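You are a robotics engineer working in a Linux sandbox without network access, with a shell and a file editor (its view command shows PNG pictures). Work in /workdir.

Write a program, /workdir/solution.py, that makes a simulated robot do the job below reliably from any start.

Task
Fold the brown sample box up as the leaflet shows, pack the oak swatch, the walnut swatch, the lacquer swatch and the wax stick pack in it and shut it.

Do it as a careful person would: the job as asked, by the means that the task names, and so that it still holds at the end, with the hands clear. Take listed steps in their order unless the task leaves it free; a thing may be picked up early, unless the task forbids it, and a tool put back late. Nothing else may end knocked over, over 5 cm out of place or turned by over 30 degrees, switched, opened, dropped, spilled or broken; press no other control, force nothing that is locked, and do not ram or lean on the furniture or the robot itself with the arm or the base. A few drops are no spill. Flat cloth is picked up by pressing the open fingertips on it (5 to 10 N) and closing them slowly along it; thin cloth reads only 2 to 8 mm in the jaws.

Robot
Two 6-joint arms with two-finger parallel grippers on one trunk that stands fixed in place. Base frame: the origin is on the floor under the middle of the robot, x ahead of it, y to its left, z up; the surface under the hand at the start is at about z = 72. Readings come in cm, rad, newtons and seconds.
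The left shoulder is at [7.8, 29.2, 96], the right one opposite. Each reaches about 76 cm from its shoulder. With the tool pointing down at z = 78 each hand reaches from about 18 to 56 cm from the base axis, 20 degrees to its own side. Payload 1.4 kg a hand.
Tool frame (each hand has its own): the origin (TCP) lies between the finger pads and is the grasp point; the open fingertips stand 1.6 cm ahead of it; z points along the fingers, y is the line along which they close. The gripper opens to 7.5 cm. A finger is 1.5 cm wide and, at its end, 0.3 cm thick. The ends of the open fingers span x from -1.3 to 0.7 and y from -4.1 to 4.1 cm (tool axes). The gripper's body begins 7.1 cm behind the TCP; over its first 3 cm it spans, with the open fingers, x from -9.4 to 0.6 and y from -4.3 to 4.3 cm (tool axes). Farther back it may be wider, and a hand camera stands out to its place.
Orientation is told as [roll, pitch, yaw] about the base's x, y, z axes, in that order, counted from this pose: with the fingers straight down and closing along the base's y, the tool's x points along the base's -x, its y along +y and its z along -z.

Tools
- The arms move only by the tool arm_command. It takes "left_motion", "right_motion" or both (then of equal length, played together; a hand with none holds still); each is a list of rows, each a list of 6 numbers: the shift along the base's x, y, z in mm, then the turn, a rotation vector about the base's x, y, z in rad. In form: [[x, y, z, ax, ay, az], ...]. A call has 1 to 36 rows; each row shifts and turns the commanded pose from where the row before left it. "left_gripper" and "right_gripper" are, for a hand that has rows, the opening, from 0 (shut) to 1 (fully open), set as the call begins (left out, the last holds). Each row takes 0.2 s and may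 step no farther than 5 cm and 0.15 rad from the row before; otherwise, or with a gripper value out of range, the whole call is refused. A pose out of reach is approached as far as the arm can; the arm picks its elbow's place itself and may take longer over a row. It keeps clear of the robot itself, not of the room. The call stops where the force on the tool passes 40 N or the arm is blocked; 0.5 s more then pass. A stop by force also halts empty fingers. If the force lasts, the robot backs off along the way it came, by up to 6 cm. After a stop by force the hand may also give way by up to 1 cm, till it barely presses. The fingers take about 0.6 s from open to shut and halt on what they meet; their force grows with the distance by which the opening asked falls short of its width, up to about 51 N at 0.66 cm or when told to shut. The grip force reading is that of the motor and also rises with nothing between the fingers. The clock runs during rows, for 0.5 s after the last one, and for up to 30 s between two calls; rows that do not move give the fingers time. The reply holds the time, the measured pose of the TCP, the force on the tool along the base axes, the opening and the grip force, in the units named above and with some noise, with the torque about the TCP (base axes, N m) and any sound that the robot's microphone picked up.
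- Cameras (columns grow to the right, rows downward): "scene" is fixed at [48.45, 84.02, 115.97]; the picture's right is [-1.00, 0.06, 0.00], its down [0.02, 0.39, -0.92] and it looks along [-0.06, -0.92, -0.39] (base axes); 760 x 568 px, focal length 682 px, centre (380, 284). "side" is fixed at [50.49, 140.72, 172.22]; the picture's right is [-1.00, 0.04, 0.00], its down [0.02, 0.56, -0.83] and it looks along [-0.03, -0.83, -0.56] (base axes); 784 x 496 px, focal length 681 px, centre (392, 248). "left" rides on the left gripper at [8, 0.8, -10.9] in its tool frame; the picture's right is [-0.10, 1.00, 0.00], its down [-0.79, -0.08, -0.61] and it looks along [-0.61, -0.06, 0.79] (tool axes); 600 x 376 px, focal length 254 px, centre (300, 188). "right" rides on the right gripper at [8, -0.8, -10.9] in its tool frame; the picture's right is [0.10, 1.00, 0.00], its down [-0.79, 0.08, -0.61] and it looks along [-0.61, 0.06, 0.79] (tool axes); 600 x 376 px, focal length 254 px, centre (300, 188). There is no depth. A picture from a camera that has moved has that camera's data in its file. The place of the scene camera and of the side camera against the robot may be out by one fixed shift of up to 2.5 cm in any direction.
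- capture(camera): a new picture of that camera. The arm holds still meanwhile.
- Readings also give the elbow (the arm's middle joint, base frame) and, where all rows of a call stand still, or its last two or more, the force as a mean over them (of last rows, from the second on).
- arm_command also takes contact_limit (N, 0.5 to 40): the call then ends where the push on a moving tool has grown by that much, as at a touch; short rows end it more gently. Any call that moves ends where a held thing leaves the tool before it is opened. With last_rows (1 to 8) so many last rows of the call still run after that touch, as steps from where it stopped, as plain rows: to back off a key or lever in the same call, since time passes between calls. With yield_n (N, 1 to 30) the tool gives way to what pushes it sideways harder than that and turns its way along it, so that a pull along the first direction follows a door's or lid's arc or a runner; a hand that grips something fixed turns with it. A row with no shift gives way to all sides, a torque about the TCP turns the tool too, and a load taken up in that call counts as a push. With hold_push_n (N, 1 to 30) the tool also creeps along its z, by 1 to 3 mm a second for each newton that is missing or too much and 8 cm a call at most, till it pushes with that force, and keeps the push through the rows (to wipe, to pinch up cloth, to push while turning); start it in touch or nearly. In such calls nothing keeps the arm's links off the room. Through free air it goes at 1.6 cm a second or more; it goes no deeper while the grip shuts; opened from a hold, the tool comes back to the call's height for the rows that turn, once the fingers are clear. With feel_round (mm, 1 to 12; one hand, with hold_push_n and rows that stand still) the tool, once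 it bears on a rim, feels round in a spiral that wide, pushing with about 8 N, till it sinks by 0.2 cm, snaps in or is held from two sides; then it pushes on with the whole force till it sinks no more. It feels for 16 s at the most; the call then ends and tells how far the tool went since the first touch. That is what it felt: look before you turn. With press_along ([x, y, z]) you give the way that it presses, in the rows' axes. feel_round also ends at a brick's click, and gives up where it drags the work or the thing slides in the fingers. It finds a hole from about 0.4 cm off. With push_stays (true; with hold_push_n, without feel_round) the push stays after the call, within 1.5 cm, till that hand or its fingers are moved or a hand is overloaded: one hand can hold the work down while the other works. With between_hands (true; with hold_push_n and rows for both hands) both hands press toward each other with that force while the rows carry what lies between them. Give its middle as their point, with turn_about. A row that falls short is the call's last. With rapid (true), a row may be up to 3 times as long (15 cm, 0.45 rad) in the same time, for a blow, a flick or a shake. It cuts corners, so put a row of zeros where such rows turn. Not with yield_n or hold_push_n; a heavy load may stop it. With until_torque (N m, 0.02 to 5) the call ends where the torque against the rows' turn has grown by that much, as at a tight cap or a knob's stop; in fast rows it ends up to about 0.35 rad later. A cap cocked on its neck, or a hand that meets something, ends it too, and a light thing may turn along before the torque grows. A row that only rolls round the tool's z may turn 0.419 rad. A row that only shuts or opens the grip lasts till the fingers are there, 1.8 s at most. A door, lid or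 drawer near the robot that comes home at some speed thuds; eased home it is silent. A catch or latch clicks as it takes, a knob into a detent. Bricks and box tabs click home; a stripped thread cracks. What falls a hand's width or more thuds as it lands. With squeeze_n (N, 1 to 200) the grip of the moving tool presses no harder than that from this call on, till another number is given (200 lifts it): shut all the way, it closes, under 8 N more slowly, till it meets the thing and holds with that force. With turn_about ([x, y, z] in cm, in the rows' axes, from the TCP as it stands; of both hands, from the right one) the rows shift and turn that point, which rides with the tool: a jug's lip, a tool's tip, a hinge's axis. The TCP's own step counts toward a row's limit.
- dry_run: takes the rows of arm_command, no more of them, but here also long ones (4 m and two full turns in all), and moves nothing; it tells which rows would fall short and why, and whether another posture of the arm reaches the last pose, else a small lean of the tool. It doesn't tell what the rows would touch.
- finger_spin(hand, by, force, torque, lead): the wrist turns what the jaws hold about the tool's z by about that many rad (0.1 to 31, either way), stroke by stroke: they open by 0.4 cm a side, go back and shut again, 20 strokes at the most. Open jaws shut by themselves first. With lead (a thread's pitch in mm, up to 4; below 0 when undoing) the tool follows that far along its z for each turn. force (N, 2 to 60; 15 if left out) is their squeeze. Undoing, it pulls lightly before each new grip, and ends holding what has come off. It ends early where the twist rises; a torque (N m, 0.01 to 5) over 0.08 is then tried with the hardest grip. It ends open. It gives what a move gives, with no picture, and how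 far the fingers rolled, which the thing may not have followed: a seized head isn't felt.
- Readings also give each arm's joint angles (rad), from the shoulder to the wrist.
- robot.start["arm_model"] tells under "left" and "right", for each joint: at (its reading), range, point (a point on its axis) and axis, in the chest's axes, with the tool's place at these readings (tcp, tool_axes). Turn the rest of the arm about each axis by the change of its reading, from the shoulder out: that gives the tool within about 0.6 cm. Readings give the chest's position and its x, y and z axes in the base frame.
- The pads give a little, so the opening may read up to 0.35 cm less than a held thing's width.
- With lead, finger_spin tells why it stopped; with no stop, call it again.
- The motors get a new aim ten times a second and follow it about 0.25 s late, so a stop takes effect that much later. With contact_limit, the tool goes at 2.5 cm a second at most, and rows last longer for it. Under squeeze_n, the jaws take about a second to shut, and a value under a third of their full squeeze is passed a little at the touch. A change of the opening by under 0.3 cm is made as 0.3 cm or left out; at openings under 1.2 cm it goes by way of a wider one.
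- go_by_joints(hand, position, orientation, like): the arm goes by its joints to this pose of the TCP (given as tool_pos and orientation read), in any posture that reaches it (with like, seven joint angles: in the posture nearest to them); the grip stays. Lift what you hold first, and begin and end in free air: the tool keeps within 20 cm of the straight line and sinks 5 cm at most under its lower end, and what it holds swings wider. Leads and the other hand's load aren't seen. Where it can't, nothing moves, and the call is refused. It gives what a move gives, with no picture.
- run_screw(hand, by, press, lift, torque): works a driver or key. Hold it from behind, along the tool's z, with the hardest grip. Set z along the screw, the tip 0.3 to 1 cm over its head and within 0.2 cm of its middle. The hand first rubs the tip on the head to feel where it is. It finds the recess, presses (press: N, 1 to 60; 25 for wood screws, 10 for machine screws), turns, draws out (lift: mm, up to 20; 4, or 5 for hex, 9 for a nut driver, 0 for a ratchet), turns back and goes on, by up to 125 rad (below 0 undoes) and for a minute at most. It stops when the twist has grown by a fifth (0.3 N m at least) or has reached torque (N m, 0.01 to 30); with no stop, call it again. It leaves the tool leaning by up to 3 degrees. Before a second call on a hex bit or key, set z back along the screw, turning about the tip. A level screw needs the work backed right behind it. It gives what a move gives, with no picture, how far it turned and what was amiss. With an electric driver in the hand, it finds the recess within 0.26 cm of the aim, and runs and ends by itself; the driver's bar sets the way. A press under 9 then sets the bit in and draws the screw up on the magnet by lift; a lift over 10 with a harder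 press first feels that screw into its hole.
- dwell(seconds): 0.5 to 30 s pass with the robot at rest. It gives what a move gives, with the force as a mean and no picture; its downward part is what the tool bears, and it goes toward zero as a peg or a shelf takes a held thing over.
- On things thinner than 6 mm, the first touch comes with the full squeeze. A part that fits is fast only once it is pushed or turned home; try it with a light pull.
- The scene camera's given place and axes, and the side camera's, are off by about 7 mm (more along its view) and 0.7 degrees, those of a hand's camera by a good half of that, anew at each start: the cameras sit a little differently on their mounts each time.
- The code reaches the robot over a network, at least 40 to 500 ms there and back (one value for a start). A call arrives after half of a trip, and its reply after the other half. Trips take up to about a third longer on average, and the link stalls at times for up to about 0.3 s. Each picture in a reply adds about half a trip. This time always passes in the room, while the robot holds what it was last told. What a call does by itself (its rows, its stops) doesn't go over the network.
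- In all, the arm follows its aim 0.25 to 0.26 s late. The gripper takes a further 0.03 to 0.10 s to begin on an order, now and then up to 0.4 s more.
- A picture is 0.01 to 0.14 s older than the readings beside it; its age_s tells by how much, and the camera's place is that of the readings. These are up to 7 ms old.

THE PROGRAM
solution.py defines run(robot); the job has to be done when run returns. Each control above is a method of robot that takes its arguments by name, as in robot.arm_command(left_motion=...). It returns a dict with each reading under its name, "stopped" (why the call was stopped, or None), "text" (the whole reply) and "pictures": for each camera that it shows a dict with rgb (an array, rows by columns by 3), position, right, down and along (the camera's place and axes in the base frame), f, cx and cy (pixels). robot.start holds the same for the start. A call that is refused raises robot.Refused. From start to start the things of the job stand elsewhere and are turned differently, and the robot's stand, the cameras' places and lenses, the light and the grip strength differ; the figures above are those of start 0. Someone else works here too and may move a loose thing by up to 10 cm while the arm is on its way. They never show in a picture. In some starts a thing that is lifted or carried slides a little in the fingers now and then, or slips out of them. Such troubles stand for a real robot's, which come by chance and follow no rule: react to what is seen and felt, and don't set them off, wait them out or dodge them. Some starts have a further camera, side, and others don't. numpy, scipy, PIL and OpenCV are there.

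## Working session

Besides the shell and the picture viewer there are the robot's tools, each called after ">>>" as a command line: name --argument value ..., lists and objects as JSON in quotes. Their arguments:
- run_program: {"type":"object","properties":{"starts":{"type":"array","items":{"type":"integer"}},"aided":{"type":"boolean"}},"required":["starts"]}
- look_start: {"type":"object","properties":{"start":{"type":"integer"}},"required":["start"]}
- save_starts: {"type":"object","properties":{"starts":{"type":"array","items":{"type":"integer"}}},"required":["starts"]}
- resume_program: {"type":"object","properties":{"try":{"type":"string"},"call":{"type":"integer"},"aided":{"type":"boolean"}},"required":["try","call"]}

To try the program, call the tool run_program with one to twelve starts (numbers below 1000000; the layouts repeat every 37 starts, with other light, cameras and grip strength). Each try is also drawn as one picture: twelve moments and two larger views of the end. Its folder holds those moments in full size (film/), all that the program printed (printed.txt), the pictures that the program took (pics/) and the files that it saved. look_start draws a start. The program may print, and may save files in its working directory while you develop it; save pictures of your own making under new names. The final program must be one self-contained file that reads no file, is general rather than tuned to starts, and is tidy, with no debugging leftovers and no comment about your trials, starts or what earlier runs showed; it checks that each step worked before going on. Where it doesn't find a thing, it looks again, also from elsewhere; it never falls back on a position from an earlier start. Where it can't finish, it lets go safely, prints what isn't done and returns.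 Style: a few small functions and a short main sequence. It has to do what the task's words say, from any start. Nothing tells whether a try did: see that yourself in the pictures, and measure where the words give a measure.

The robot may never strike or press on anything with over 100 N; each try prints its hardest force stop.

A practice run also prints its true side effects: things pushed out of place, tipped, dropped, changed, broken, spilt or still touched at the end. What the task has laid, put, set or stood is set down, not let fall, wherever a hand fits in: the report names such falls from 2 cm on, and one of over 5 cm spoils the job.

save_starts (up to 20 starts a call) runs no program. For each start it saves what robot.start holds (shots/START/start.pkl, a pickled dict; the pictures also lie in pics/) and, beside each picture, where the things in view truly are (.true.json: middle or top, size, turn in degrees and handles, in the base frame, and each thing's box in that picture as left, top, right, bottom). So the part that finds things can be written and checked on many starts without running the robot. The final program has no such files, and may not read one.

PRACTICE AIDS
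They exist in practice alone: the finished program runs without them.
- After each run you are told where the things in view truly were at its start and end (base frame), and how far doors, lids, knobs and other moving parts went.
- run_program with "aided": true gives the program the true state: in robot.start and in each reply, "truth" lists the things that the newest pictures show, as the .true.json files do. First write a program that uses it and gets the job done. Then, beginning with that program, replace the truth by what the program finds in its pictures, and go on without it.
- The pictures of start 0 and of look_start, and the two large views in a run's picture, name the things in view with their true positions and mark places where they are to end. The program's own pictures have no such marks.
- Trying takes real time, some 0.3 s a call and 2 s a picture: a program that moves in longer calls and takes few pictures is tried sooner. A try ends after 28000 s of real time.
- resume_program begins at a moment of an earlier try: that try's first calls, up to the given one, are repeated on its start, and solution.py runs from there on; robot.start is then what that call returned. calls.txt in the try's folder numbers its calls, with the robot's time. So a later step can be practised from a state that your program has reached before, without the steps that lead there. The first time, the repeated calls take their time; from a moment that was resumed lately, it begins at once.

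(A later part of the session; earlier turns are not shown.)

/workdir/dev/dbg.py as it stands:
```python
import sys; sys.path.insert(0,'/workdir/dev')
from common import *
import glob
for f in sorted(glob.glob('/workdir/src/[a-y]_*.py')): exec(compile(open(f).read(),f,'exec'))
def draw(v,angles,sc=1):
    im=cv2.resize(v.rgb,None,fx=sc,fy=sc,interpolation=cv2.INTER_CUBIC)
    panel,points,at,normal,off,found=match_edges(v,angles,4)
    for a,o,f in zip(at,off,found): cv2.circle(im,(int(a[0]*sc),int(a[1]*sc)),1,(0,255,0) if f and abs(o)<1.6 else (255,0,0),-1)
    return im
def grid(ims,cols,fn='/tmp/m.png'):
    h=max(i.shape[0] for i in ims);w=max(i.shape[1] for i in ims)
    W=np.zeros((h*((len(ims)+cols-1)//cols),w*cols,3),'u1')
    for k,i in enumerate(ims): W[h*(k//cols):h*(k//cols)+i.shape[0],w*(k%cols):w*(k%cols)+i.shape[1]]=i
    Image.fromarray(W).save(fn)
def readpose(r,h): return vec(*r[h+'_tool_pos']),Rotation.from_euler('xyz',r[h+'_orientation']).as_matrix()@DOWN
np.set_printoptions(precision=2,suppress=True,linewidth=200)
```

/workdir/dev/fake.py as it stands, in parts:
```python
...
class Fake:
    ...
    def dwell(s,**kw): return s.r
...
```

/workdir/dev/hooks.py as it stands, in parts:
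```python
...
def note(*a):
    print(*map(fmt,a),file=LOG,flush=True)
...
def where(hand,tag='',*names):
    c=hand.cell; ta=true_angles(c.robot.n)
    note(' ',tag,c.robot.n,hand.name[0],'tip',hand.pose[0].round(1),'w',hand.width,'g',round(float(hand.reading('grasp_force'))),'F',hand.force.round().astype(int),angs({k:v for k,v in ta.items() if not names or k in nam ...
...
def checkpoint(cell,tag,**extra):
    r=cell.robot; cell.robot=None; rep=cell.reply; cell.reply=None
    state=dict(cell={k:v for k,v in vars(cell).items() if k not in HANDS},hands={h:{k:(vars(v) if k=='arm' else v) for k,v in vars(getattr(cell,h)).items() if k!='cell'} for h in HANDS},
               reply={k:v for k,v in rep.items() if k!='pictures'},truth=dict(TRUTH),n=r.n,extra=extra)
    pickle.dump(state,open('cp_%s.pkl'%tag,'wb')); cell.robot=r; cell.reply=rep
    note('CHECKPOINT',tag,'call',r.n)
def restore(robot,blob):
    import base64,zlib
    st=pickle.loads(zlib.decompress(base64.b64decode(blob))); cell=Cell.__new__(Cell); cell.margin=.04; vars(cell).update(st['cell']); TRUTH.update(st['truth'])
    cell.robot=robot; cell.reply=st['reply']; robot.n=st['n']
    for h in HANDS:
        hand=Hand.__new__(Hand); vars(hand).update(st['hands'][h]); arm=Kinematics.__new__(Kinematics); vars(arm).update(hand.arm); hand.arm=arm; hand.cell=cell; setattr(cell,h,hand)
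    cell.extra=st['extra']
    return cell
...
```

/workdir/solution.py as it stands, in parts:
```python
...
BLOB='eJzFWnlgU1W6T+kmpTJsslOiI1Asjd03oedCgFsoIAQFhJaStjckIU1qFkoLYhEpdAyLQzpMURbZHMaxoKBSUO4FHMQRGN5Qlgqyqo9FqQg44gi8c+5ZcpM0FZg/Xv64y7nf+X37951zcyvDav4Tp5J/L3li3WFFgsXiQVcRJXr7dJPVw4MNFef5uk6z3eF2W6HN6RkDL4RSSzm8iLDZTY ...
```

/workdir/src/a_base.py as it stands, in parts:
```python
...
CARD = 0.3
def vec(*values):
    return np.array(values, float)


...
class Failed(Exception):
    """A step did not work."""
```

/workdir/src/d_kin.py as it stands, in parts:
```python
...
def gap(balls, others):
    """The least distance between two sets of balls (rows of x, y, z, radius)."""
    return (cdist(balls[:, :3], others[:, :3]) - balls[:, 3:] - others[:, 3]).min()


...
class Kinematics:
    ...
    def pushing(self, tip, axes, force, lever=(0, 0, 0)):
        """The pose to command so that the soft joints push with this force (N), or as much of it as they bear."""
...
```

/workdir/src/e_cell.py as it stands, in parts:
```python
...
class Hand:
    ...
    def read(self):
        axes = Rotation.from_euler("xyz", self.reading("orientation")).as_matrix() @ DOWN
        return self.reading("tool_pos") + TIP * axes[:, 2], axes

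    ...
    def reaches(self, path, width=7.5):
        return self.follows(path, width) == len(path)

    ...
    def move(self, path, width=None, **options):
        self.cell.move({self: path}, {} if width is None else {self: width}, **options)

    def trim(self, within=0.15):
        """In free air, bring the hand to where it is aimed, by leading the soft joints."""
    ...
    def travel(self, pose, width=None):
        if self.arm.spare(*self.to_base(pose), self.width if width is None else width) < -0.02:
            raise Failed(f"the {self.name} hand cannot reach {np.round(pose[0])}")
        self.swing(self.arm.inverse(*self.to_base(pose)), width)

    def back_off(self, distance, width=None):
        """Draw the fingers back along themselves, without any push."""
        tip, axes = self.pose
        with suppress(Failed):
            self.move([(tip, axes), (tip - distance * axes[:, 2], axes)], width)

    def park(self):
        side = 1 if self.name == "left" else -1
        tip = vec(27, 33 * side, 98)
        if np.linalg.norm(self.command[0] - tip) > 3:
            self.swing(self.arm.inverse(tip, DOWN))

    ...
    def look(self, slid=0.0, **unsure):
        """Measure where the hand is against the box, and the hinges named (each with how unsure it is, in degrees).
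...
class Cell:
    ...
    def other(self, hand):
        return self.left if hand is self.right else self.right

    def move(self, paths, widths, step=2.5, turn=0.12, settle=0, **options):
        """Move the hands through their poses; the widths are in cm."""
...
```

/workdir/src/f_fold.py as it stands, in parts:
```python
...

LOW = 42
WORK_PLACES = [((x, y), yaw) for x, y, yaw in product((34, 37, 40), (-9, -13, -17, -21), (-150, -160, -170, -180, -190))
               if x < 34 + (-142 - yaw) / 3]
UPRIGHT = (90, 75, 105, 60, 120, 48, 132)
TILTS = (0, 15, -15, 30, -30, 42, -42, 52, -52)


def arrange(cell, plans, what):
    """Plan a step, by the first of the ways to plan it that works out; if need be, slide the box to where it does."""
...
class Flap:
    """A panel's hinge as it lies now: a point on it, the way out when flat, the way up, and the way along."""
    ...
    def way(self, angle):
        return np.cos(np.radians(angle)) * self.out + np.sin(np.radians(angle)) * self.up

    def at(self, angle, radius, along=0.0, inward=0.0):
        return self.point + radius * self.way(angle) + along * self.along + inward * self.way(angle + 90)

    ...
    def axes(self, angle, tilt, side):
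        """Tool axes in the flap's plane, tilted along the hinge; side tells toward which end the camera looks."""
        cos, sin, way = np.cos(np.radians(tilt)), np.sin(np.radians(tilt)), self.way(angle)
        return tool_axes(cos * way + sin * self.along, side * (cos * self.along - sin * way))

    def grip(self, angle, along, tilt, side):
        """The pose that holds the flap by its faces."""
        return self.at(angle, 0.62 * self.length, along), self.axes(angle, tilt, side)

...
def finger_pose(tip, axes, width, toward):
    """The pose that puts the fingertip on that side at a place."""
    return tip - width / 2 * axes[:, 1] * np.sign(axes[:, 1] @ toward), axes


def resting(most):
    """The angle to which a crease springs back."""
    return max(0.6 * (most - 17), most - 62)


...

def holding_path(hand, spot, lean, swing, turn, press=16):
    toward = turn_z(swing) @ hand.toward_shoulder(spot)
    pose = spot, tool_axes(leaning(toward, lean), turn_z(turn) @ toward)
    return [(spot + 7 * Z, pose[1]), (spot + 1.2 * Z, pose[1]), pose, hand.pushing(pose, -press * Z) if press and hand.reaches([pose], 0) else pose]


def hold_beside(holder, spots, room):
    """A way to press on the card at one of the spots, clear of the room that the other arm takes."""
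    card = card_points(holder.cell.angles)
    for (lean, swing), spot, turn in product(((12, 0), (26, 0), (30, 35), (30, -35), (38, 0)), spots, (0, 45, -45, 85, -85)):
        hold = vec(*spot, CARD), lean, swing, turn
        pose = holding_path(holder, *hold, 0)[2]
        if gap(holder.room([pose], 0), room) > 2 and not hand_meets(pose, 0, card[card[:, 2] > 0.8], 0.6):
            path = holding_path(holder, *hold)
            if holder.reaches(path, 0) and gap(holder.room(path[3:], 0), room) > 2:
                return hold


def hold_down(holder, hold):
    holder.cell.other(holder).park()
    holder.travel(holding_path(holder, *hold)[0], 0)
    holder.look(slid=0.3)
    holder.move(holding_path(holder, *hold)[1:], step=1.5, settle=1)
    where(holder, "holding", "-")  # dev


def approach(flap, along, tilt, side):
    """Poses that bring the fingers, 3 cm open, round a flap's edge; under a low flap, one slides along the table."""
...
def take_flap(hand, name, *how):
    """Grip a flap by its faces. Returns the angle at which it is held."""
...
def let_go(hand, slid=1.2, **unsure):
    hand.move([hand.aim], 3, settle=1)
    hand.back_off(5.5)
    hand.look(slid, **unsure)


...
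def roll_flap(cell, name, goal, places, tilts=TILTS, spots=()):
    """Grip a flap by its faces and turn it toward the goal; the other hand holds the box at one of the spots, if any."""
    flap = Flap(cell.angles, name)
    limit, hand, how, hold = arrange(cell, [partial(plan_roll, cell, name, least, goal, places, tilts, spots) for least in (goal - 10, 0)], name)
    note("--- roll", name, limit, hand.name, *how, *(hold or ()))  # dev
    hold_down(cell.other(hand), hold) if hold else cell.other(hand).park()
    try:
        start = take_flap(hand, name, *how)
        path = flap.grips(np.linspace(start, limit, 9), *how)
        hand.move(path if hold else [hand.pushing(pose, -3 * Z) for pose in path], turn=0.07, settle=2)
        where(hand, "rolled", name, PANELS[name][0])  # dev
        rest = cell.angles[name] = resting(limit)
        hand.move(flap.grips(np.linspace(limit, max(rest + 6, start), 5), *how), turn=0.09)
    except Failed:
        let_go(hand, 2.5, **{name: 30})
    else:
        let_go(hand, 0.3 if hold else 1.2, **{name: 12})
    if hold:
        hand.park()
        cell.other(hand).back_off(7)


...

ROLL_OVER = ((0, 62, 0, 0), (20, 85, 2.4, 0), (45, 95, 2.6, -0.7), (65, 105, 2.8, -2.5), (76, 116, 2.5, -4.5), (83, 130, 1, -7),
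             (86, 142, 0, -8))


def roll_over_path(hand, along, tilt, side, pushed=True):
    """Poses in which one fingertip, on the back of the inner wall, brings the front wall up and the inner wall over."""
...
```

View /workdir/runs/034_start17/film.png

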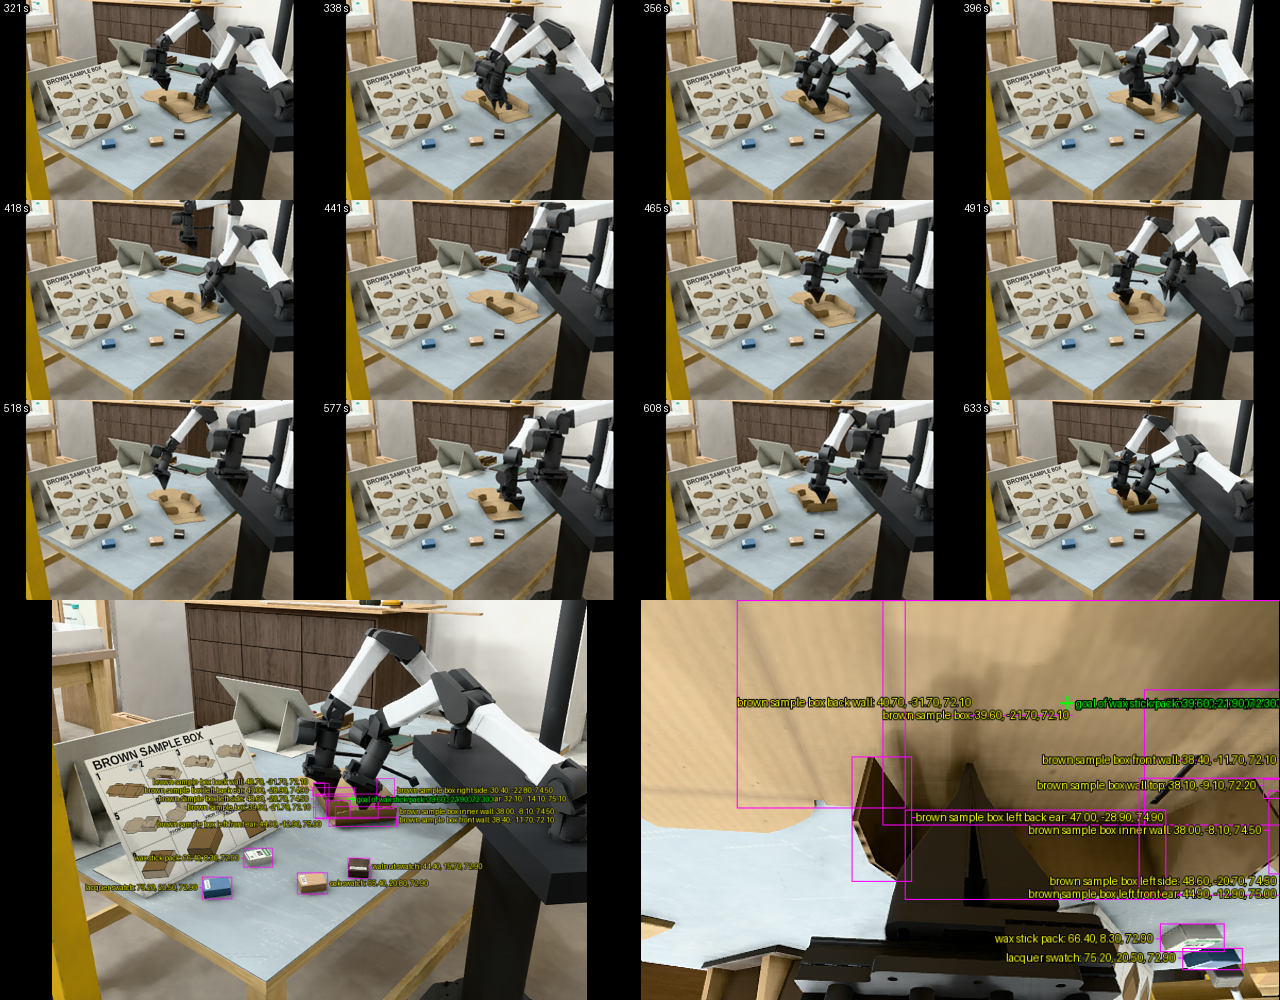

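```bash
cd /workdir; python3 - <<'E'
s=open('src/f_fold.py').read()
i=s.index('\n\n\n\nROLL_OVER')
s=s[:i]+'''

def follow(hand, route, **options):
    """Go along a route of poses, each with its opening and the force that it takes."""
    for pose, width, force in route:
        hand.move([hand.pushing(pose, force)], width, **options)
        where(hand, "route")  # dev


def plan_held(cell, route_for, spots):
    """A hand and a way for a route, and how the other hand can hold the box meanwhile."""
    for tilt, hand, side in product(TILTS[:7], (cell.left, cell.right), (1, -1)):
        route = route_for(cell.angles, 0, tilt, side)
        if all(hand.reaches([pose], width) and hand.reaches([hand.pushing(pose, force)], width) for pose, width, force in route):
            room = np.concatenate([hand.room([pose, hand.pushing(pose, force)], width) for pose, width, force in route])
            hold = hold_beside(cell.other(hand), spots, room)
            if hold:
                return hand, (0, tilt, side), hold


def lifting_route(angles, *how):
    """The inner wall, held by its faces, draws the front wall up and lets it down again."""
    route = [(pose, 3, np.zeros(3)) for pose in approach(Flap(angles, "inner"), *how)[:1]]
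    for front, bend, pull in ((15, 5, 1), (35, -5, 3), (52, -22, 5), (65, -33, 6), (45, -15, 2), (30, 0, 0)):
        pose = Flap({**angles, "front": front}, "inner").grip(angles["inner"] + bend, *how)
        route.append((pose, 0, pull * Flap(angles, "front").way(front + 90)))
    return route


def lift_front(cell):
    hand, how, hold = arrange(cell, [partial(plan_held, cell, lifting_route, FLOOR_SPOTS)], "front wall")
    note("--- lift front", hand.name, *how, *hold)  # dev
    hold_down(cell.other(hand), hold)
    take_flap(hand, "inner", *how)
    follow(hand, lifting_route(cell.angles, *how)[1:], step=0.8)
    cell.angles["front"] = 27
    let_go(hand, 0.3, front=12, inner=12)
    hand.park()
    cell.other(hand).back_off(7)


def closing_route(angles, along, tilt, side):
    """One finger raises the front wall; then the other one turns the inner wall over the ears and down."""
    flap, route = Flap(angles, "front"), []
    for back, up in ((7.0, 5), (6.2, 0.9), (4.2, 0.7)):
        route.append((finger_pose(flap.at(0, back, along) + up * Z, flap.axes(50, tilt, side), 7.2, -Y), 7.2, np.zeros(3)))
    for front, radius, lean, width, *force in ((45, 3.6, 50, 7.2, 2.5, 2), (65, 3.8, 50, 7.2, 5, 2), (85, 3.6, 50, 7.2, 7, 0),
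                                               (88, 3.4, 50, 5.0, 6, -2), (90, 3.2, 62, 4.3, 3, -6), (90, 3.0, 78, 3.7, 2, -8),
                                               (90, 2.6, 90, 3.0, 1, -6), (90, 2.4, 92, 2.0, 0, -4), (90, 2.2, 92, 0.8, 0, -4)):
        pose = finger_pose(flap.at(front, radius, along, -CARD / 2), flap.axes(lean, tilt, side), width, -Y)
        route.append((pose, width, vec(0, *force)))
    return route


def close_front(cell):
    hand, how, hold = arrange(cell, [partial(plan_held, cell, closing_route, FLOOR_SPOTS)], "front wall")
    note("--- close front", hand.name, *how, *hold)  # dev
    hold_down(cell.other(hand), hold)
    hand.travel(*closing_route(cell.angles, *how)[0][:2])
    hand.look(inner=4, front=4)
    route = closing_route(cell.angles, *how)
    hand.move([route[1][0]])
    hand.trim(0.25)
    follow(hand, route[2:], step=0.8, turn=0.08)
    cell.angles.update(front=90, inner=180)
    let_go(hand, 0.3)
    where(hand, "free")  # dev
    hand.park()
    cell.other(hand).back_off(7)
'''
s=s.replace('''TILTS = (0, 15, -15, 30, -30, 42, -42, 52, -52)
''','''TILTS = (0, 15, -15, 30, -30, 42, -42, 52, -52)
FLOOR_SPOTS = list(product((0, 5, -5), (1, 4)))
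''')
s=s.replace("if gap(holder.room([pose], 0), room) > 2 and","if gap(holder.room([pose], 0), room) > 3 and").replace("gap(holder.room(path[3:], 0), room) > 2:","gap(holder.room(path[3:], 0), room) > 3:")
open('src/f_fold.py','w').write(s)
E
cat > dev/x5.py <<'E'
def job(robot):
    cell=restore(robot,BLOB); L,R=cell.left,cell.right
    lift_front(cell); checkpoint(cell,'lifted')
    close_front(cell); checkpoint(cell,'front')
E
dev/go x5.py 17 runs/034_start17/cp_inner.pkl
```

```text
--- lift front left 0 42 -1 [0.0,1.0,0.3] 30 35 -45
CHECKPOINT lifted call 351
--- close front left 0 15 -1 [0.0,4.0,0.3] 30 35 -45
CHECKPOINT front call 370
END top=14 fearR=77 sideR=77 inner=74 fearL=74 sideL=79

1.3s
```

>>> resume_program --try "034_start17" --call 334 --aided true

```text
start 17: the program ran to its end; ended at 694 s after 45 calls; force stops 0; side effects: none; picture: runs/035_start17/film.png
truly, at the start (base frame, cm): brown sample box middle [38.3, -12.4, 72.1], turned -134.0 degrees; oak swatch middle [55.4, 20.8, 72.9], turned 96.0 degrees; brown sample box inside top [38.4, -12.6, 72.3], turned -134.0 degrees; walnut swatch middle [44.4, 15.7, 72.9], turned 167.0 degrees; lacquer swatch middle [75.2, 20.5, 72.9], turned 99.0 degrees; wax stick pack middle [66.4, 8.3, 72.9], turned 107.0 degrees; brown sample box front wall middle [31.1, -5.4, 72.1], turned to -0.0 degrees (shut 90.0, open 0.0); brown sample box wall top middle [29.2, -3.6, 72.1], turned to -0.0 degrees (shut 90.0, open 0.0); brown sample box right front ear middle [23.3, -13.2, 72.1], turned to -0.0 degrees (shut 90.0, open 0.0); brown sample box right side middle [30.6, -20.3, 72.1], turned to 0.0 degrees (shut 90.0, open 0.0); brown sample box inner wall middle [27.3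, -1.7, 72.1], turned to 0.0 degrees (shut 90.0, open 0.0); brown sample box left front ear middle [38.6, 2.6, 72.1], turned to -0.0 degrees (shut 90.0, open 0.0); brown sample box left side middle [46.0, -4.5, 72.1], turned to 0.0 degrees (shut 90.0, open 0.0); brown sample box back wall middle [45.5, -19.4, 72.1], turned to -0.0 degrees (shut 90.0, open 0.0); brown sample box right back ear middle [37.8, -27.3, 72.1], turned to 0.0 degrees (shut 90.0, open 0.0); brown sample box left back ear middle [53.1, -11.5, 72.1], turned to 0.0 degrees (shut 90.0, open 0.0)
truly, at the end (base frame, cm): brown sample box middle [39.6, -21.9, 72.2], turned -173.0 degrees; oak swatch middle [55.4, 20.8, 72.9], turned 96.0 degrees; brown sample box inside top [39.6, -22.1, 72.3], turned -173.0 degrees; walnut swatch middle [44.4, 15.7, 72.9], turned 167.0 degrees; lacquer swatch middle [75.2, 20.5, 72.9], turned 99.0 degrees; wax stick pack middle [66.4, 8.3, 72.9], turned 107.0 degrees; brown sample box right back ear middle [34.0, -30.6, 74.9], turned to 76.9 degrees (shut 90.0, open 0.0); brown sample box back wall middle [40.8, -31.9, 72.2], turned to 0.0 degrees (shut 90.0, open 0.0); brown sample box right side middle [30.6, -23.0, 74.5], turned to 79.1 degrees (shut 90.0, open 0.0); brown sample box left back ear middle [47.0, -29.1, 74.9], turned to 75.9 degrees (shut 90.0, open 0.0); brown sample box lid middle [41.9, -41.3, 72.2], turned to -0.0 degrees (shut 90.0, open 0.0); brown sample box left side middle [48.6, -20.9, 74.5], turned to 79.1 degrees (shut 90.0, open 0.0); brown sample box right front ear middle [32.5, -14.9, 75.0], turned to 79.4 degrees (shut 90.0, open 0.0); brown sample box right lid wing middle [32.0, -42.8, 72.2], turned to 0.4 degrees (shut 90.0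, open 0.0); brown sample box inner wall middle [38.5, -12.7, 78.4], turned to 61.3 degrees (shut 90.0, open 0.0); brown sample box front wall middle [38.6, -12.9, 74.0], turned to 52.9 degrees (shut 90.0, open 0.0)
truly, parts that move: brown sample box front wall turns from 90 (shut) to 0 (open) degrees: -0 at the start, -0.1 to 94 on the way, 52.9 at the end; brown sample box wall top turns from 90 (shut) to 0 (open) degrees: -0 at the start, -0 to 27.3 on the way, 13.7 at the end; brown sample box right front ear turns from 90 (shut) to 0 (open) degrees: -0 at the start, -0 to 116.3 on the way, 79.4 at the end; brown sample box right side turns from 90 (shut) to 0 (open) degrees: 0 at the start, 0 to 79.1 on the way, 79.1 at the end; brown sample box inner wall turns from 90 (shut) to 0 (open) degrees: 0 at the start, -0.1 to 117.6 on the way, 61.3 at the end; brown sample box left front ear turns from 90 (shut) to 0 (open) degrees: -0 at the start, -0 to 107.6 on the way, 79.4 at the end; brown sample box left side turns from 90 (shut) to 0 (open) degrees: 0 at the start, 0 to 79.1 on the way, 79.1 at the end; brown sample box back wall turns from 90 (shut) to 0 (open) degrees: -0 at the start, -0.2 to 0.2 on the way, 0 at the end
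```

```bash
cd /workdir; dev/log 90
```

```text
--- lift front left 0 42 -1 [0.0,1.0,0.3] 30 35 -45
look 336 r [113,156] off [-0.0,1.1,0.2] [2.9,2.2,0.5] boxerr [0.4,0.9] -2.3
  holding 337 r tip [0.4,1.1,0.2] w 0.0 g 41 F [0,-1,18]  boxerr [0.4,0.9] -2.3
look 339 l [112,208] off [-0.8,-0.4,-0.2] [-2.1,-0.1,2.0] boxerr [0.7,0.7] -3.1 inner 74/74
  around 344 l tip [0.1,-14.2,2.9] w 3.0 g 0 F [-1,-1,0] inner=74 boxerr [0.7,0.7] -3.1
  gripped 345 l tip [0.0,-13.7,3.2] w 0.21 g 53 F [0,0,0] inner=72 boxerr [0.7,0.7] -3.1
  route 346 l tip [0.1,-12.3,4.6] w 0.21 g 53 F [1,-2,-1] inner=86 fearR=77 top=16 front=7 fearL=74 sideR=77 sideL=79 boxerr [0.7,0.7] -3.1
  route 347 l tip [0.1,-11.0,6.3] w 0.21 g 53 F [1,1,-3] inner=80 fearR=77 top=16 front=24 fearL=74 sideR=77 sideL=79 boxerr [0.7,0.7] -3.1
  route 348 l tip [0.3,-10.0,7.5] w 0.21 g 53 F [1,-6,-1] inner=65 fearR=77 top=15 front=41 fearL=74 sideR=77 sideL=79 boxerr [0.7,0.7] -3.1
  route 349 l tip [0.5,-8.4,8.6] w 0.21 g 53 F [2,-7,0] inner=45 fearR=80 top=12 front=62 fearL=81 sideR=75 sideL=76 boxerr [0.7,0.7] -3.1
  route 350 l tip [0.1,-10.6,6.9] w 0.21 g 53 F [2,-2,1] inner=72 fearR=78 top=13 front=33 fearL=74 sideR=75 sideL=76 boxerr [0.7,0.7] -3.1
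  route 351 l tip [0.1,-11.3,5.6] w 0.21 g 53 F [0,1,1] inner=86 fearR=78 top=14 front=18 fearL=74 sideR=75 sideL=76 boxerr [0.7,0.7] -3.1
look 354 l [107,153] off [-0.9,-0.3,-0.5] [-1.0,-0.1,2.6] boxerr [0.6,0.6] -2.5 front 19/20 inner 73/75
CHECKPOINT lifted call 356
--- close front left 0 15 -1 [0.0,4.0,0.3] 30 35 -45
look 358 r [101,133] off [0.2,0.9,0.2] [3.4,1.3,0.8] boxerr [0.4,0.7] -2.2
  holding 359 r tip [0.5,4.1,0.2] w 0.0 g 41 F [-1,0,15]  boxerr [0.4,0.7] -2.2
look 361 l [156,282] off [-1.0,0.2,0.7] [-1.6,-2.3,1.6] boxerr [0.4,0.7] -2.2 inner 79/75 front 18/20
  route 365 l tip [0.1,-9.0,3.2] w 7.18 g 0 F [0,-1,0] inner=75 fearR=78 top=14 front=20 fearL=74 sideR=75 sideL=76 boxerr [0.4,0.7] -2.2
  route 366 l tip [-0.1,-7.0,5.0] w 7.21 g 1 F [-1,-1,-2] inner=75 fearR=78 top=14 front=49 fearL=75 sideR=75 sideL=76 boxerr [0.4,0.7] -2.2
  route 367 l tip [0.0,-6.3,5.5] w 7.23 g 3 F [-1,-5,-4] inner=75 fearR=80 top=14 front=61 fearL=80 sideR=75 sideL=76 boxerr [0.4,0.7] -2.2
  route 368 l tip [0.2,-4.9,5.9] w 7.25 g 2 F [0,-6,-1] inner=71 fearR=93 top=12 front=88 fearL=92 sideR=75 sideL=76 boxerr [0.4,0.7] -2.2
  route 369 l tip [0.2,-5.4,5.4] w 5.05 g 1 F [1,-5,3] inner=69 fearR=103 top=11 front=93 fearL=104 sideR=76 sideL=76 boxerr [0.4,0.8] -2.2
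  route 370 l tip [0.3,-5.8,5.1] w 4.24 g 0 F [3,-11,11] inner=79 fearR=106 top=17 front=94 fearL=107 sideR=77 sideL=76 boxerr [0.4,0.8] -2.2
  route 371 l tip [0.3,-5.8,5.8] w 3.7 g 0 F [5,-9,15] inner=83 fearR=107 top=16 front=94 fearL=107 sideR=78 sideL=78 boxerr [0.4,0.9] -2.2
  route 372 l tip [-0.1,-5.7,6.3] w 3.03 g 0 F [4,-1,17] inner=87 fearR=107 top=16 front=94 fearL=107 sideR=78 sideL=78 boxerr [0.4,0.9] -2.2
  route 373 l tip [-0.3,-6.0,6.4] w 2.11 g 4 F [5,-5,13] inner=88 fearR=107 top=18 front=93 fearL=108 sideR=79 sideL=79 boxerr [0.4,0.9] -2.2
  route 374 l tip [-0.3,-6.4,6.4] w 0.87 g 4 F [4,-4,14] inner=88 fearR=108 top=20 front=93 fearL=108 sideR=79 sideL=79 boxerr [0.4,0.9] -2.2
look 377 l [119,197] off [-0.8,0.2,-0.6] [-1.6,-0.8,1.5] boxerr [0.3,0.9] -2.3
  free 377 l tip [1.0,-5.6,9.6] w 2.97 g 0 F [-2,2,0] inner=75 fearR=79 top=14 front=53 fearL=79 sideR=79 sideL=79 boxerr [0.3,0.9] -2.3
CHECKPOINT front call 379
END inner=75 fearR=79 top=14 front=53 fearL=79 sideR=79 sideL=79
```

```bash
cd /workdir; python3 - <<'E'
s=open('src/f_fold.py').read()
a=s.index("    for front, radius, lean, width, *force in ((45"); b=s.index("        pose = finger_pose(flap.at(front, radius")
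s=s[:a]+'''    for front, radius, lean, width, *force in ((45, 3.6, 46, 7.2, 2.5, 2), (65, 3.8, 42, 7.2, 4, 2), (76, 3.8, 40, 7.2, 5, 0),
                                               (76, 3.7, 40, 5.2, 4, -1), (76, 3.4, 52, 4.4, 1.5, -5), (78, 3.0, 68, 3.8, 0, -8),
                                               (84, 2.6, 85, 3.0, 0, -8), (90, 2.4, 92, 2.0, 0, -5), (90, 2.2, 92, 0.8, 0, -4)):
'''+s[b:]
open('src/f_fold.py','w').write(s)
E
cat > dev/x5.py <<'E'
def job(robot):
    cell=restore(robot,BLOB); L,R=cell.left,cell.right
    close_front(cell); checkpoint(cell,'front')
E
dev/go x5.py 17 runs/035_start17/cp_lifted.pkl
```

```text
--- close front left 0 15 -1 [-5.0,4.0,0.3] 12 0 0
CHECKPOINT front call 375
END front=20 top=14 fearR=78 sideR=75 inner=75 fearL=74 sideL=76

0.2s
```

>>> resume_program --try "035_start17" --call 356 --aided true

```text
start 17: the program ran to its end; ended at 675 s after 14 calls; force stops 0; side effects: samples is still touched; samples front is still touched; samples inner is still touched; picture: runs/036_start17/film.png
truly, at the start (base frame, cm): brown sample box middle [38.3, -12.4, 72.1], turned -134.0 degrees; oak swatch middle [55.4, 20.8, 72.9], turned 96.0 degrees; brown sample box inside top [38.4, -12.6, 72.3], turned -134.0 degrees; walnut swatch middle [44.4, 15.7, 72.9], turned 167.0 degrees; lacquer swatch middle [75.2, 20.5, 72.9], turned 99.0 degrees; wax stick pack middle [66.4, 8.3, 72.9], turned 107.0 degrees; brown sample box front wall middle [31.1, -5.4, 72.1], turned to -0.0 degrees (shut 90.0, open 0.0); brown sample box wall top middle [29.2, -3.6, 72.1], turned to -0.0 degrees (shut 90.0, open 0.0); brown sample box right front ear middle [23.3, -13.2, 72.1], turned to -0.0 degrees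 (shut 90.0, open 0.0); brown sample box right side middle [30.6, -20.3, 72.1], turned to 0.0 degrees (shut 90.0, open 0.0); brown sample box inner wall middle [27.3, -1.7, 72.1], turned to 0.0 degrees (shut 90.0, open 0.0); brown sample box left front ear middle [38.6, 2.6, 72.1], turned to -0.0 degrees (shut 90.0, open 0.0); brown sample box left side middle [46.0, -4.5, 72.1], turned to 0.0 degrees (shut 90.0, open 0.0); brown sample box back wall middle [45.5, -19.4, 72.1], turned to -0.0 degrees (shut 90.0, open 0.0); brown sample box right back ear middle [37.8, -27.3, 72.1], turned to 0.0 degrees (shut 90.0, open 0.0); brown sample box left back ear middle [53.1, -11.5, 72.1], turned to 0.0 degrees (shut 90.0, open 0.0)
truly, at the end (base frame, cm): brown sample box middle [39.3, -22.5, 72.2], turned -170.0 degrees; oak swatch middle [55.4, 20.8, 72.9], turned 96.0 degrees; brown sample box inside top [39.3, -22.7, 72.3], turned -170.0 degrees; walnut swatch middle [44.4, 15.7, 72.9], turned 167.0 degrees; lacquer swatch middle [75.2, 20.5, 72.9], turned 99.0 degrees; wax stick pack middle [66.4, 8.3, 72.9], turned 107.0 degrees; brown sample box inner wall middle [37.5, -12.4, 77.4], turned to 75.2 degrees (shut 90.0, open 0.0); brown sample box wall top middle [37.3, -11.1, 75.4], turned to 16.6 degrees (shut 90.0, open 0.0); brown sample box front wall middle [37.7, -13.1, 73.6], turned to 38.4 degrees (shut 90.0, open 0.0); brown sample box left back ear middle [47.3, -29.2, 75.1], turned to 75.9 degrees (shut 90.0, open 0.0); brown sample box left side middle [48.4, -20.9, 74.4], turned to 75.4 degrees (shut 90.0, open 0.0); brown sample box right front ear middle [31.5, -15.8, 75.2], turned to 77.5 degrees (shut 90.0, open 0.0); brown sample box left front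 ear middle [44.3, -13.4, 75.2], turned to 74.3 degrees (shut 90.0, open 0.0); brown sample box back wall middle [41.0, -32.4, 72.2], turned to 0.1 degrees (shut 90.0, open 0.0); brown sample box right back ear middle [34.0, -31.5, 75.1], turned to 76.9 degrees (shut 90.0, open 0.0); brown sample box right side middle [30.2, -24.1, 74.4], turned to 74.7 degrees (shut 90.0, open 0.0)
truly, parts that move: brown sample box front wall turns from 90 (shut) to 0 (open) degrees: -0 at the start, -0 to 61.5 on the way, 38.4 at the end; brown sample box wall top turns from 90 (shut) to 0 (open) degrees: -0 at the start, -0 to 16.6 on the way, 16.6 at the end; brown sample box right front ear turns from 90 (shut) to 0 (open) degrees: -0 at the start, -0 to 80.3 on the way, 77.5 at the end; brown sample box right side turns from 90 (shut) to 0 (open) degrees: 0 at the start, 0 to 76.8 on the way, 74.7 at the end; brown sample box inner wall turns from 90 (shut) to 0 (open) degrees: 0 at the start, 0 to 75.3 on the way, 75.2 at the end; brown sample box left front ear turns from 90 (shut) to 0 (open) degrees: -0 at the start, -0 to 80.7 on the way, 74.3 at the end; brown sample box left side turns from 90 (shut) to 0 (open) degrees: 0 at the start, 0 to 79.1 on the way, 75.4 at the end; brown sample box back wall turns from 90 (shut) to 0 (open) degrees: -0 at the start, -0 to 0.1 on the way, 0.1 at the end
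```

```bash
cd /workdir; dev/log 90
```

```text
--- close front left 0 15 -1 [-5.0,4.0,0.3] 12 0 0
look 358 r [103,153] off [0.2,1.0,-0.2] [2.8,0.4,0.2] boxerr [0.4,0.6] -2.8
  holding 359 r tip [-4.7,3.9,-0.0] w 0.0 g 41 F [0,0,14]  boxerr [0.4,0.6] -2.8
look 361 l [156,262] off [-1.1,-0.0,0.6] [-1.6,-1.8,1.8] boxerr [0.4,0.6] -2.8 inner 79/75 front 18/20
  route 366 l tip [0.1,-9.2,3.0] w 7.18 g 0 F [0,-2,1] sideR=75 fearR=78 sideL=76 front=20 fearL=74 inner=75 top=14 boxerr [0.4,0.6] -2.8
  route 367 l tip [0.1,-7.4,5.1] w 7.21 g 1 F [0,-1,-2] sideR=75 fearR=78 sideL=76 front=46 fearL=74 inner=75 top=14 boxerr [0.4,0.6] -2.8
  route 368 l tip [0.2,-6.9,5.8] w 7.21 g 2 F [0,-3,-4] sideR=75 fearR=78 sideL=76 front=57 fearL=78 inner=75 top=14 boxerr [0.5,0.6] -2.8
  route 369 l tip [0.7,-6.6,5.7] w 7.21 g 2 F [0,-2,-2] sideR=75 fearR=79 sideL=76 front=58 fearL=79 inner=75 top=14 boxerr [0.7,0.9] -1.8
STOP 370 stopped in row 3 (left hand): the held thing left the tool; the commanded pose is now the measured one

    try: job(robot)
  File "solution.py", line 1093, in job
    close_front(cell); checkpoint(cell,'front')
  File "solution.py", line 1012, in close_front
    follow(hand, route[2:], step=0.8, turn=0.08)
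  File "solution.py", line 954, in follow
    hand.move([hand.pushing(pose, force)], width, **options)
  File "solution.py", line 562, in move
    self.cell.move({self: path}, {} if width is None else {self: width}, **options)
  File "solution.py", line 666, in move
    raise Failed(self.reply["stopped"] or "a pose was out of reach")
<run_path>.Failed: stopped in row 3 (left hand): the held thing left the tool; the commanded pose is now the measured one

END sideR=75 fearR=78 sideL=75 front=38 fearL=74 inner=92 top=17
```

```bash
cd /workdir; python3 - <<'E'
s=open('src/f_fold.py').read()
s=s.replace("FLOOR_SPOTS = list(product((0, 5, -5), (1, 4)))","FLOOR_SPOTS = [(0, 1), (0, 3.5), (0, 5.5)]")
s=s.replace("def holding_path(hand, spot, lean, swing, turn, press=16):","def holding_path(hand, spot, lean, swing, turn, press=20):")
s=s.replace('''        hand.move([hand.pushing(pose, force)], width, **options)
        where(hand, "route")  # dev
''','''        with suppress(Slipped):
            hand.move([hand.pushing(pose, force)], width, **options)
        where(hand, "route", "front", "inner", "top", "sideR", "sideL", "fearR", "fearL")  # dev
''')
s=s.replace('''    follow(hand, route[2:], step=0.8, turn=0.08)
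''','''    follow(hand, route[2:6], step=0.8, turn=0.08)
    pose, width, force = route[5]
    for _ in range(3):
        force = force + np.clip((pose[0] - hand.pose[0]) * vec(1.5, 1.5, 3), -2, 2)
        follow(hand, [(pose, width, force)])
    follow(hand, [(*route[6][:2], route[6][2] + force - route[5][2])] + route[7:], step=0.8, turn=0.08)
''')
open('src/f_fold.py','w').write(s)
s=open('src/a_base.py').read()
s=s.replace('''    """A step did not work."""
''','''    """A step did not work."""


class Slipped(Failed):
    """What the fingers held has left them."""
''')
open('src/a_base.py','w').write(s)
s=open('src/e_cell.py').read()
s=s.replace('''                raise Failed(self.reply["stopped"] or "a pose was out of reach")''','''                why = self.reply["stopped"] or "a pose was out of reach"
                raise Slipped(why) if "left the tool" in why else Failed(why)''')
open('src/e_cell.py','w').write(s)
E
dev/go x5.py 17 runs/035_start17/cp_lifted.pkl
```

```text
--- close front left 0 15 -1 [0.0,3.5,0.3] 30 35 -45
CHECKPOINT front call 378
END front=20 top=14 fearR=78 sideR=75 inner=75 fearL=74 sideL=76

0.2s
```

>>> resume_program --try "035_start17" --call 356 --aided true

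```text
start 17: the program ran to its end; ended at 695 s after 25 calls; force stops 0; side effects: none; picture: runs/037_start17/film.png
truly, at the start (base frame, cm): brown sample box middle [38.3, -12.4, 72.1], turned -134.0 degrees; oak swatch middle [55.4, 20.8, 72.9], turned 96.0 degrees; brown sample box inside top [38.4, -12.6, 72.3], turned -134.0 degrees; walnut swatch middle [44.4, 15.7, 72.9], turned 167.0 degrees; lacquer swatch middle [75.2, 20.5, 72.9], turned 99.0 degrees; wax stick pack middle [66.4, 8.3, 72.9], turned 107.0 degrees; brown sample box front wall middle [31.1, -5.4, 72.1], turned to -0.0 degrees (shut 90.0, open 0.0); brown sample box wall top middle [29.2, -3.6, 72.1], turned to -0.0 degrees (shut 90.0, open 0.0); brown sample box right front ear middle [23.3, -13.2, 72.1], turned to -0.0 degrees (shut 90.0, open 0.0); brown sample box right side middle [30.6, -20.3, 72.1], turned to 0.0 degrees (shut 90.0, open 0.0); brown sample box inner wall middle [27.3, -1.7, 72.1], turned to 0.0 degrees (shut 90.0, open 0.0); brown sample box left front ear middle [38.6, 2.6, 72.1], turned to -0.0 degrees (shut 90.0, open 0.0); brown sample box left side middle [46.0, -4.5, 72.1], turned to 0.0 degrees (shut 90.0, open 0.0); brown sample box back wall middle [45.5, -19.4, 72.1], turned to -0.0 degrees (shut 90.0, open 0.0); brown sample box right back ear middle [37.8, -27.3, 72.1], turned to 0.0 degrees (shut 90.0, open 0.0); brown sample box left back ear middle [53.1, -11.5, 72.1], turned to 0.0 degrees (shut 90.0, open 0.0)
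truly, at the end (base frame, cm): brown sample box middle [39.6, -21.7, 72.2], turned -173.0 degrees; oak swatch middle [55.4, 20.8, 72.9], turned 96.0 degrees; brown sample box inside top [39.6, -21.9, 72.3], turned -173.0 degrees; walnut swatch middle [44.4, 15.7, 72.9], turned 167.0 degrees; lacquer swatch middle [75.2, 20.5, 72.9], turned 99.0 degrees; wax stick pack middle [66.4, 8.3, 72.9], turned 107.0 degrees; brown sample box right back ear middle [33.9, -30.3, 74.9], turned to 76.9 degrees (shut 90.0, open 0.0); brown sample box back wall middle [40.7, -31.7, 72.2], turned to 0.0 degrees (shut 90.0, open 0.0); brown sample box right side middle [30.5, -22.8, 74.5], turned to 79.2 degrees (shut 90.0, open 0.0); brown sample box left back ear middle [47.0, -28.9, 74.9], turned to 75.9 degrees (shut 90.0, open 0.0); brown sample box right front ear middle [32.4, -14.6, 75.0], turned to 78.7 degrees (shut 90.0, open 0.0); brown sample box left side middle [48.6, -20.7, 74.5], turned to 79.2 degrees (shut 90.0, open 0.0); brown sample box lid middle [41.8, -41.1, 72.2], turned to -0.0 degrees (shut 90.0, open 0.0); brown sample box inner wall middle [38.5, -12.2, 78.3], turned to 61.3 degrees (shut 90.0, open 0.0); brown sample box right lid wing middle [31.9, -42.6, 72.2], turned to 0.4 degrees (shut 90.0, open 0.0); brown sample box front wall middle [38.5, -12.6, 74.0], turned to 50.9 degrees (shut 90.0, open 0.0)
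truly, parts that move: brown sample box front wall turns from 90 (shut) to 0 (open) degrees: -0 at the start, -0 to 94.8 on the way, 50.9 at the end; brown sample box wall top turns from 90 (shut) to 0 (open) degrees: -0 at the start, -0 to 20.6 on the way, 13.8 at the end; brown sample box right front ear turns from 90 (shut) to 0 (open) degrees: -0 at the start, -0 to 111.2 on the way, 78.7 at the end; brown sample box right side turns from 90 (shut) to 0 (open) degrees: 0 at the start, 0 to 79.2 on the way, 79.2 at the end; brown sample box inner wall turns from 90 (shut) to 0 (open) degrees: 0 at the start, 0 to 73.5 on the way, 61.3 at the end; brown sample box left front ear turns from 90 (shut) to 0 (open) degrees: -0 at the start, -0 to 112.4 on the way, 78.7 at the end; brown sample box left side turns from 90 (shut) to 0 (open) degrees: 0 at the start, 0 to 79.2 on the way, 79.2 at the end; brown sample box back wall turns from 90 (shut) to 0 (open) degrees: -0 at the start, -0 to -0 on the way, 0 at the end
```

```bash
cd /workdir; dev/log 90
```

```text
--- close front left 0 15 -1 [0.0,3.5,0.3] 30 35 -45
look 358 r [112,139] off [0.3,0.9,0.2] [3.2,1.6,0.4] boxerr [0.3,0.8] -2.6
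  holding 359 r tip [0.5,3.7,0.1] w 0.0 g 41 F [0,0,20]  boxerr [0.3,0.8] -2.6
look 361 l [152,279] off [-1.2,0.2,0.6] [-1.7,-2.2,2.0] boxerr [0.3,0.8] -2.6 inner 80/75 front 17/20
  route 364 l tip [-0.2,-8.9,3.2] w 7.18 g 0 F [1,-2,1] sideR=75 fearR=78 sideL=76 front=21 fearL=74 inner=75 top=14 boxerr [0.3,0.8] -2.6
  route 365 l tip [-0.1,-7.2,5.0] w 7.21 g 2 F [0,-4,-1] sideR=75 fearR=78 sideL=76 front=47 fearL=75 inner=75 top=14 boxerr [0.3,0.8] -2.6
  route 366 l tip [-0.1,-6.7,5.7] w 7.23 g 3 F [-1,-2,-4] sideR=75 fearR=79 sideL=75 front=60 fearL=80 inner=75 top=14 boxerr [0.3,0.8] -2.6
  route 367 l tip [-0.1,-6.4,5.8] w 7.23 g 2 F [-1,-4,-2] sideR=75 fearR=82 sideL=75 front=65 fearL=82 inner=75 top=14 boxerr [0.3,0.8] -2.6
  route 368 l tip [-0.1,-5.9,6.4] w 7.21 g 2 F [0,-4,-2] sideR=75 fearR=85 sideL=75 front=76 fearL=85 inner=75 top=14 boxerr [0.3,0.8] -2.6
  route 369 l tip [-0.0,-5.8,6.5] w 7.23 g 2 F [-1,-2,-2] sideR=75 fearR=86 sideL=75 front=80 fearL=86 inner=75 top=14 boxerr [0.3,0.8] -2.6
  route 370 l tip [-0.1,-5.8,6.6] w 7.21 g 1 F [0,-2,-3] sideR=75 fearR=86 sideL=75 front=80 fearL=87 inner=75 top=14 boxerr [0.3,0.8] -2.6
  route 371 l tip [-0.3,-5.8,6.9] w 5.24 g 1 F [-2,-1,-1] sideR=76 fearR=95 sideL=76 front=90 fearL=94 inner=69 top=12 boxerr [0.4,0.7] -2.6
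  route 372 l tip [-0.1,-5.8,6.2] w 4.41 g 0 F [2,-5,9] sideR=76 fearR=105 sideL=76 front=94 fearL=105 inner=69 top=12 boxerr [0.4,0.7] -2.6
  route 373 l tip [-0.2,-5.9,5.7] w 3.79 g 0 F [3,-6,16] sideR=76 fearR=105 sideL=76 front=94 fearL=106 inner=75 top=14 boxerr [0.3,0.8] -2.6
  route 374 l tip [-0.3,-6.1,6.2] w 2.95 g 0 F [4,-7,15] sideR=77 fearR=110 sideL=76 front=95 fearL=112 inner=80 top=17 boxerr [0.3,0.8] -2.6
  route 375 l tip [0.0,-7.3,4.9] w 1.93 g 0 F [3,-5,11] sideR=78 fearR=111 sideL=78 front=95 fearL=112 inner=83 top=19 boxerr [0.3,0.8] -2.6
  route 376 l tip [-0.5,-5.9,6.3] w 0.89 g 2 F [3,-3,13] sideR=79 fearR=111 sideL=79 front=94 fearL=112 inner=87 top=20 boxerr [0.3,0.8] -2.6
TXT 378 left hand out of reach, approached as far as the arm can: row 2 (row 2: the arm would meet the other arm; short by 1.0 cm and 0.017 rad)
look 379 l [53,106] off [-1.2,0.0,0.4] [0.9,-1.2,1.9] boxerr [0.3,0.9] -2.6
  free 379 l tip [-0.6,-5.2,6.2] w 2.98 g 0 F [2,-3,7] sideR=79 fearR=89 sideL=79 front=88 fearL=101 inner=94 top=20 boxerr [0.3,0.9] -2.6
resync left [-0.21,0.82,-3.17]
CHECKPOINT front call 381
END sideR=79 fearR=79 sideL=79 front=51 fearL=79 inner=75 top=14
```

```bash
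cd /workdir; for r in 029 030 031 032 033; do echo "== $r"; grep -E "rolled|look|END" runs/${r}_start*/log.txt | grep -E "side|ear" | sed -E 's/off \[[^]]*\] \[[^]]*\]//; s/boxerr \[[^]]*\] [-0-9.]+//; s/tip \[[^]]*\]//; s/\[[0-9]+,[0-9]+\]//' | cut -c1-130; done; ls runs/030_start17; cat runs/030_start17/printed.txt | tail -5
```

```text
== 029
look 71 r    sideL 1/0
  rolled 78 r  w 1.5 g 0 F [-3,0,10] sideL=11 
look 81 r    sideL 12/11
look 83 r    sideL 13/11
END sideR=80 sideL=19
== 030
look 71 r    sideL 1/0
  rolled 78 r  w 4.08 g 0 F [-2,0,13] sideL=14 
look 81 r    sideL 16/14
look 84 l    sideL 15/14
look 92 l    sideL 27/31
look 94 l    sideL 26/26
  rolled 99 l  w 0.27 g 53 F [1,-1,3] sideL=142 
look 103 l    sideL 70/76
look 105 l    sideL 76/76
  rolled 109 l  w 0.29 g 52 F [-1,-2,6] sideL=145  tilt 1
look 113 l    sideL 79/81
look 116 r    sideL 82/81
  rolled 124 r  w 0.32 g 53 F [1,0,5] sideL=146 
look 128 r    sideL 82/84
look 130 r    sideR 79/80
look 147 r    bearR -1/-1
look 153 r    bearR 92/90
look 160 r    bearL -7/-7
look 166 r    bearL 2/3
look 173 l    fearR 2/0
look 180 l    fearR 18/18
look 187 l    fearL -13/-6
look 194 l    fearL 65/64
END fearR=18 sideR=81 fearL=64 bearR=90 sideL=72 bearL=3
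== 031
look 147 r    bearR -6/-1
  rolled 156 r  w 0.21 g 53 F [-1,0,6] sideR=80 bearR=148 
look 160 r    bearR 78/78
look 167 r    bearL -4/-7
  rolled 176 r  w 0.23 g 53 F [2,-3,1] sideL=78 bearL=146 
look 180 r    bearL 78/77
look 187 l    fearL -11/-6
  rolled 192 l  w 0.21 g 53 F [-1,-2,1] sideL=78 fearL=98 
look 196 l    fearL 48/50
look 203 l    fearR 0/0
  rolled 208 l  w 0.2 g 53 F [0,1,0] sideR=80 fearR=110 
look 212 l    fearR 57/57
END sideR=81 bearR=78 fearR=57 sideL=78 bearL=77 fearL=50
== 032
look 184 r    sideR 79/80
look 197 l    fearL -6/-6
  rolled 203 l  w 0.21 g 53 F [1,2,6] sideL=76 fearL=104 
look 207 l    fearL 52/53
look 214 r    fearL 53/53
  rolled 222 r  w 0.23 g 53 F [-2,0,1] sideL=79 fearL=140 
look 226 r    fearL 73/73
END bearL=77 sideL=78 sideR=78 bearR=78 fearL=73
== 033
look 187 l    fearL -6/-6
  rolled 195 l  w 0.21 g 53 F [1,-2,1] sideL=77 fearL=98 
look 199 l    fearL 48/50
look 203 r    sideR 81/80
look 217 r    fearL 50/50
  rolled 225 r  w 0.23 g 53 F [0,-1,1] sideL=79 fearL=141 
look 229 r    fearL 89/74
look 234 r    sideR 75/73
look 251 l    fearR -1/0
look 255 r    sideR 72/74
look 267 l    fearR 0/0
  rolled 273 l  w 0.21 g 53 F [2,1,0] fearR=93 sideR=74 
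look 277 l    fearR 47/47
look 284 l    fearR 47/47
  rolled 289 l  w 0.23 g 53 F [1,1,1] fearR=147 sideR=73 
look 293 l    fearR 88/77
END fearR=78 bearL=75 top=15 inner=16 sideL=79 sideR=80 bearR=76 fearL=72
calls.txt
cp_bearL.pkl
cp_bearR.pkl
cp_c.pkl
cp_fearL.pkl
cp_fearR.pkl
cp_sideL.pkl
film
film.png
hist.pkl
log.txt
looks.pkl
pics
printed.txt
solution.py
```

```bash
cd /workdir; python3 - <<'E'
s=open('src/f_fold.py').read()
s=s.replace('''        rest = cell.angles[name] = resting(limit)
''','''        for _ in range(DWELL):  # dev
            cell.reply = cell.robot.dwell(seconds=30)  # dev
            where(hand, "held", name)  # dev
        rest = cell.angles[name] = resting(limit) + 8 * DWELL ** 0.5
''').replace("LOW = 42\n","LOW = 42\nDWELL = 0\n")
open('src/f_fold.py','w').write(s)
E
cat > dev/x6.py <<'E'
def job(robot):
    global DWELL
    cell=restore(robot,BLOB); L,R=cell.left,cell.right
    DWELL=1
    roll_flap(cell,'sideR',155,(2,-2,5,-5,9,-9)); checkpoint(cell,'R')
    DWELL=3
    roll_flap(cell,'sideL',155,(2,-2,5,-5,9,-9)); checkpoint(cell,'L')
    cell.reply=robot.dwell(seconds=30); where(R,'later')
    cell.reply=robot.dwell(seconds=30); where(R,'later')
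E
grep -n "def " dev/fake.py
```

```text
13:    def __init__(s): s.start=S; s.r={k:v for k,v in (pickle.load(open('/workdir/'+os.environ['CP'],'rb'))['reply'] if os.environ.get('CP') else S).items() if k not in('pictures','truth')}; s.r['text']=''; s.r['stopped']=None; s.cell=None
14:    def arm_command(s,**kw):
27:    def dwell(s,**kw): return s.r
```

```bash
cd /workdir; dev/go x6.py 17 runs/030_start17/cp_c.pkl
```

```text
--- roll sideR 148.76 left -2 -30 -1
CHECKPOINT R call 152
--- roll sideL 152.03 right -2 0 1
CHECKPOINT L call 165
END sideR=80 fearL=-7 sideL=84

0.4s
```

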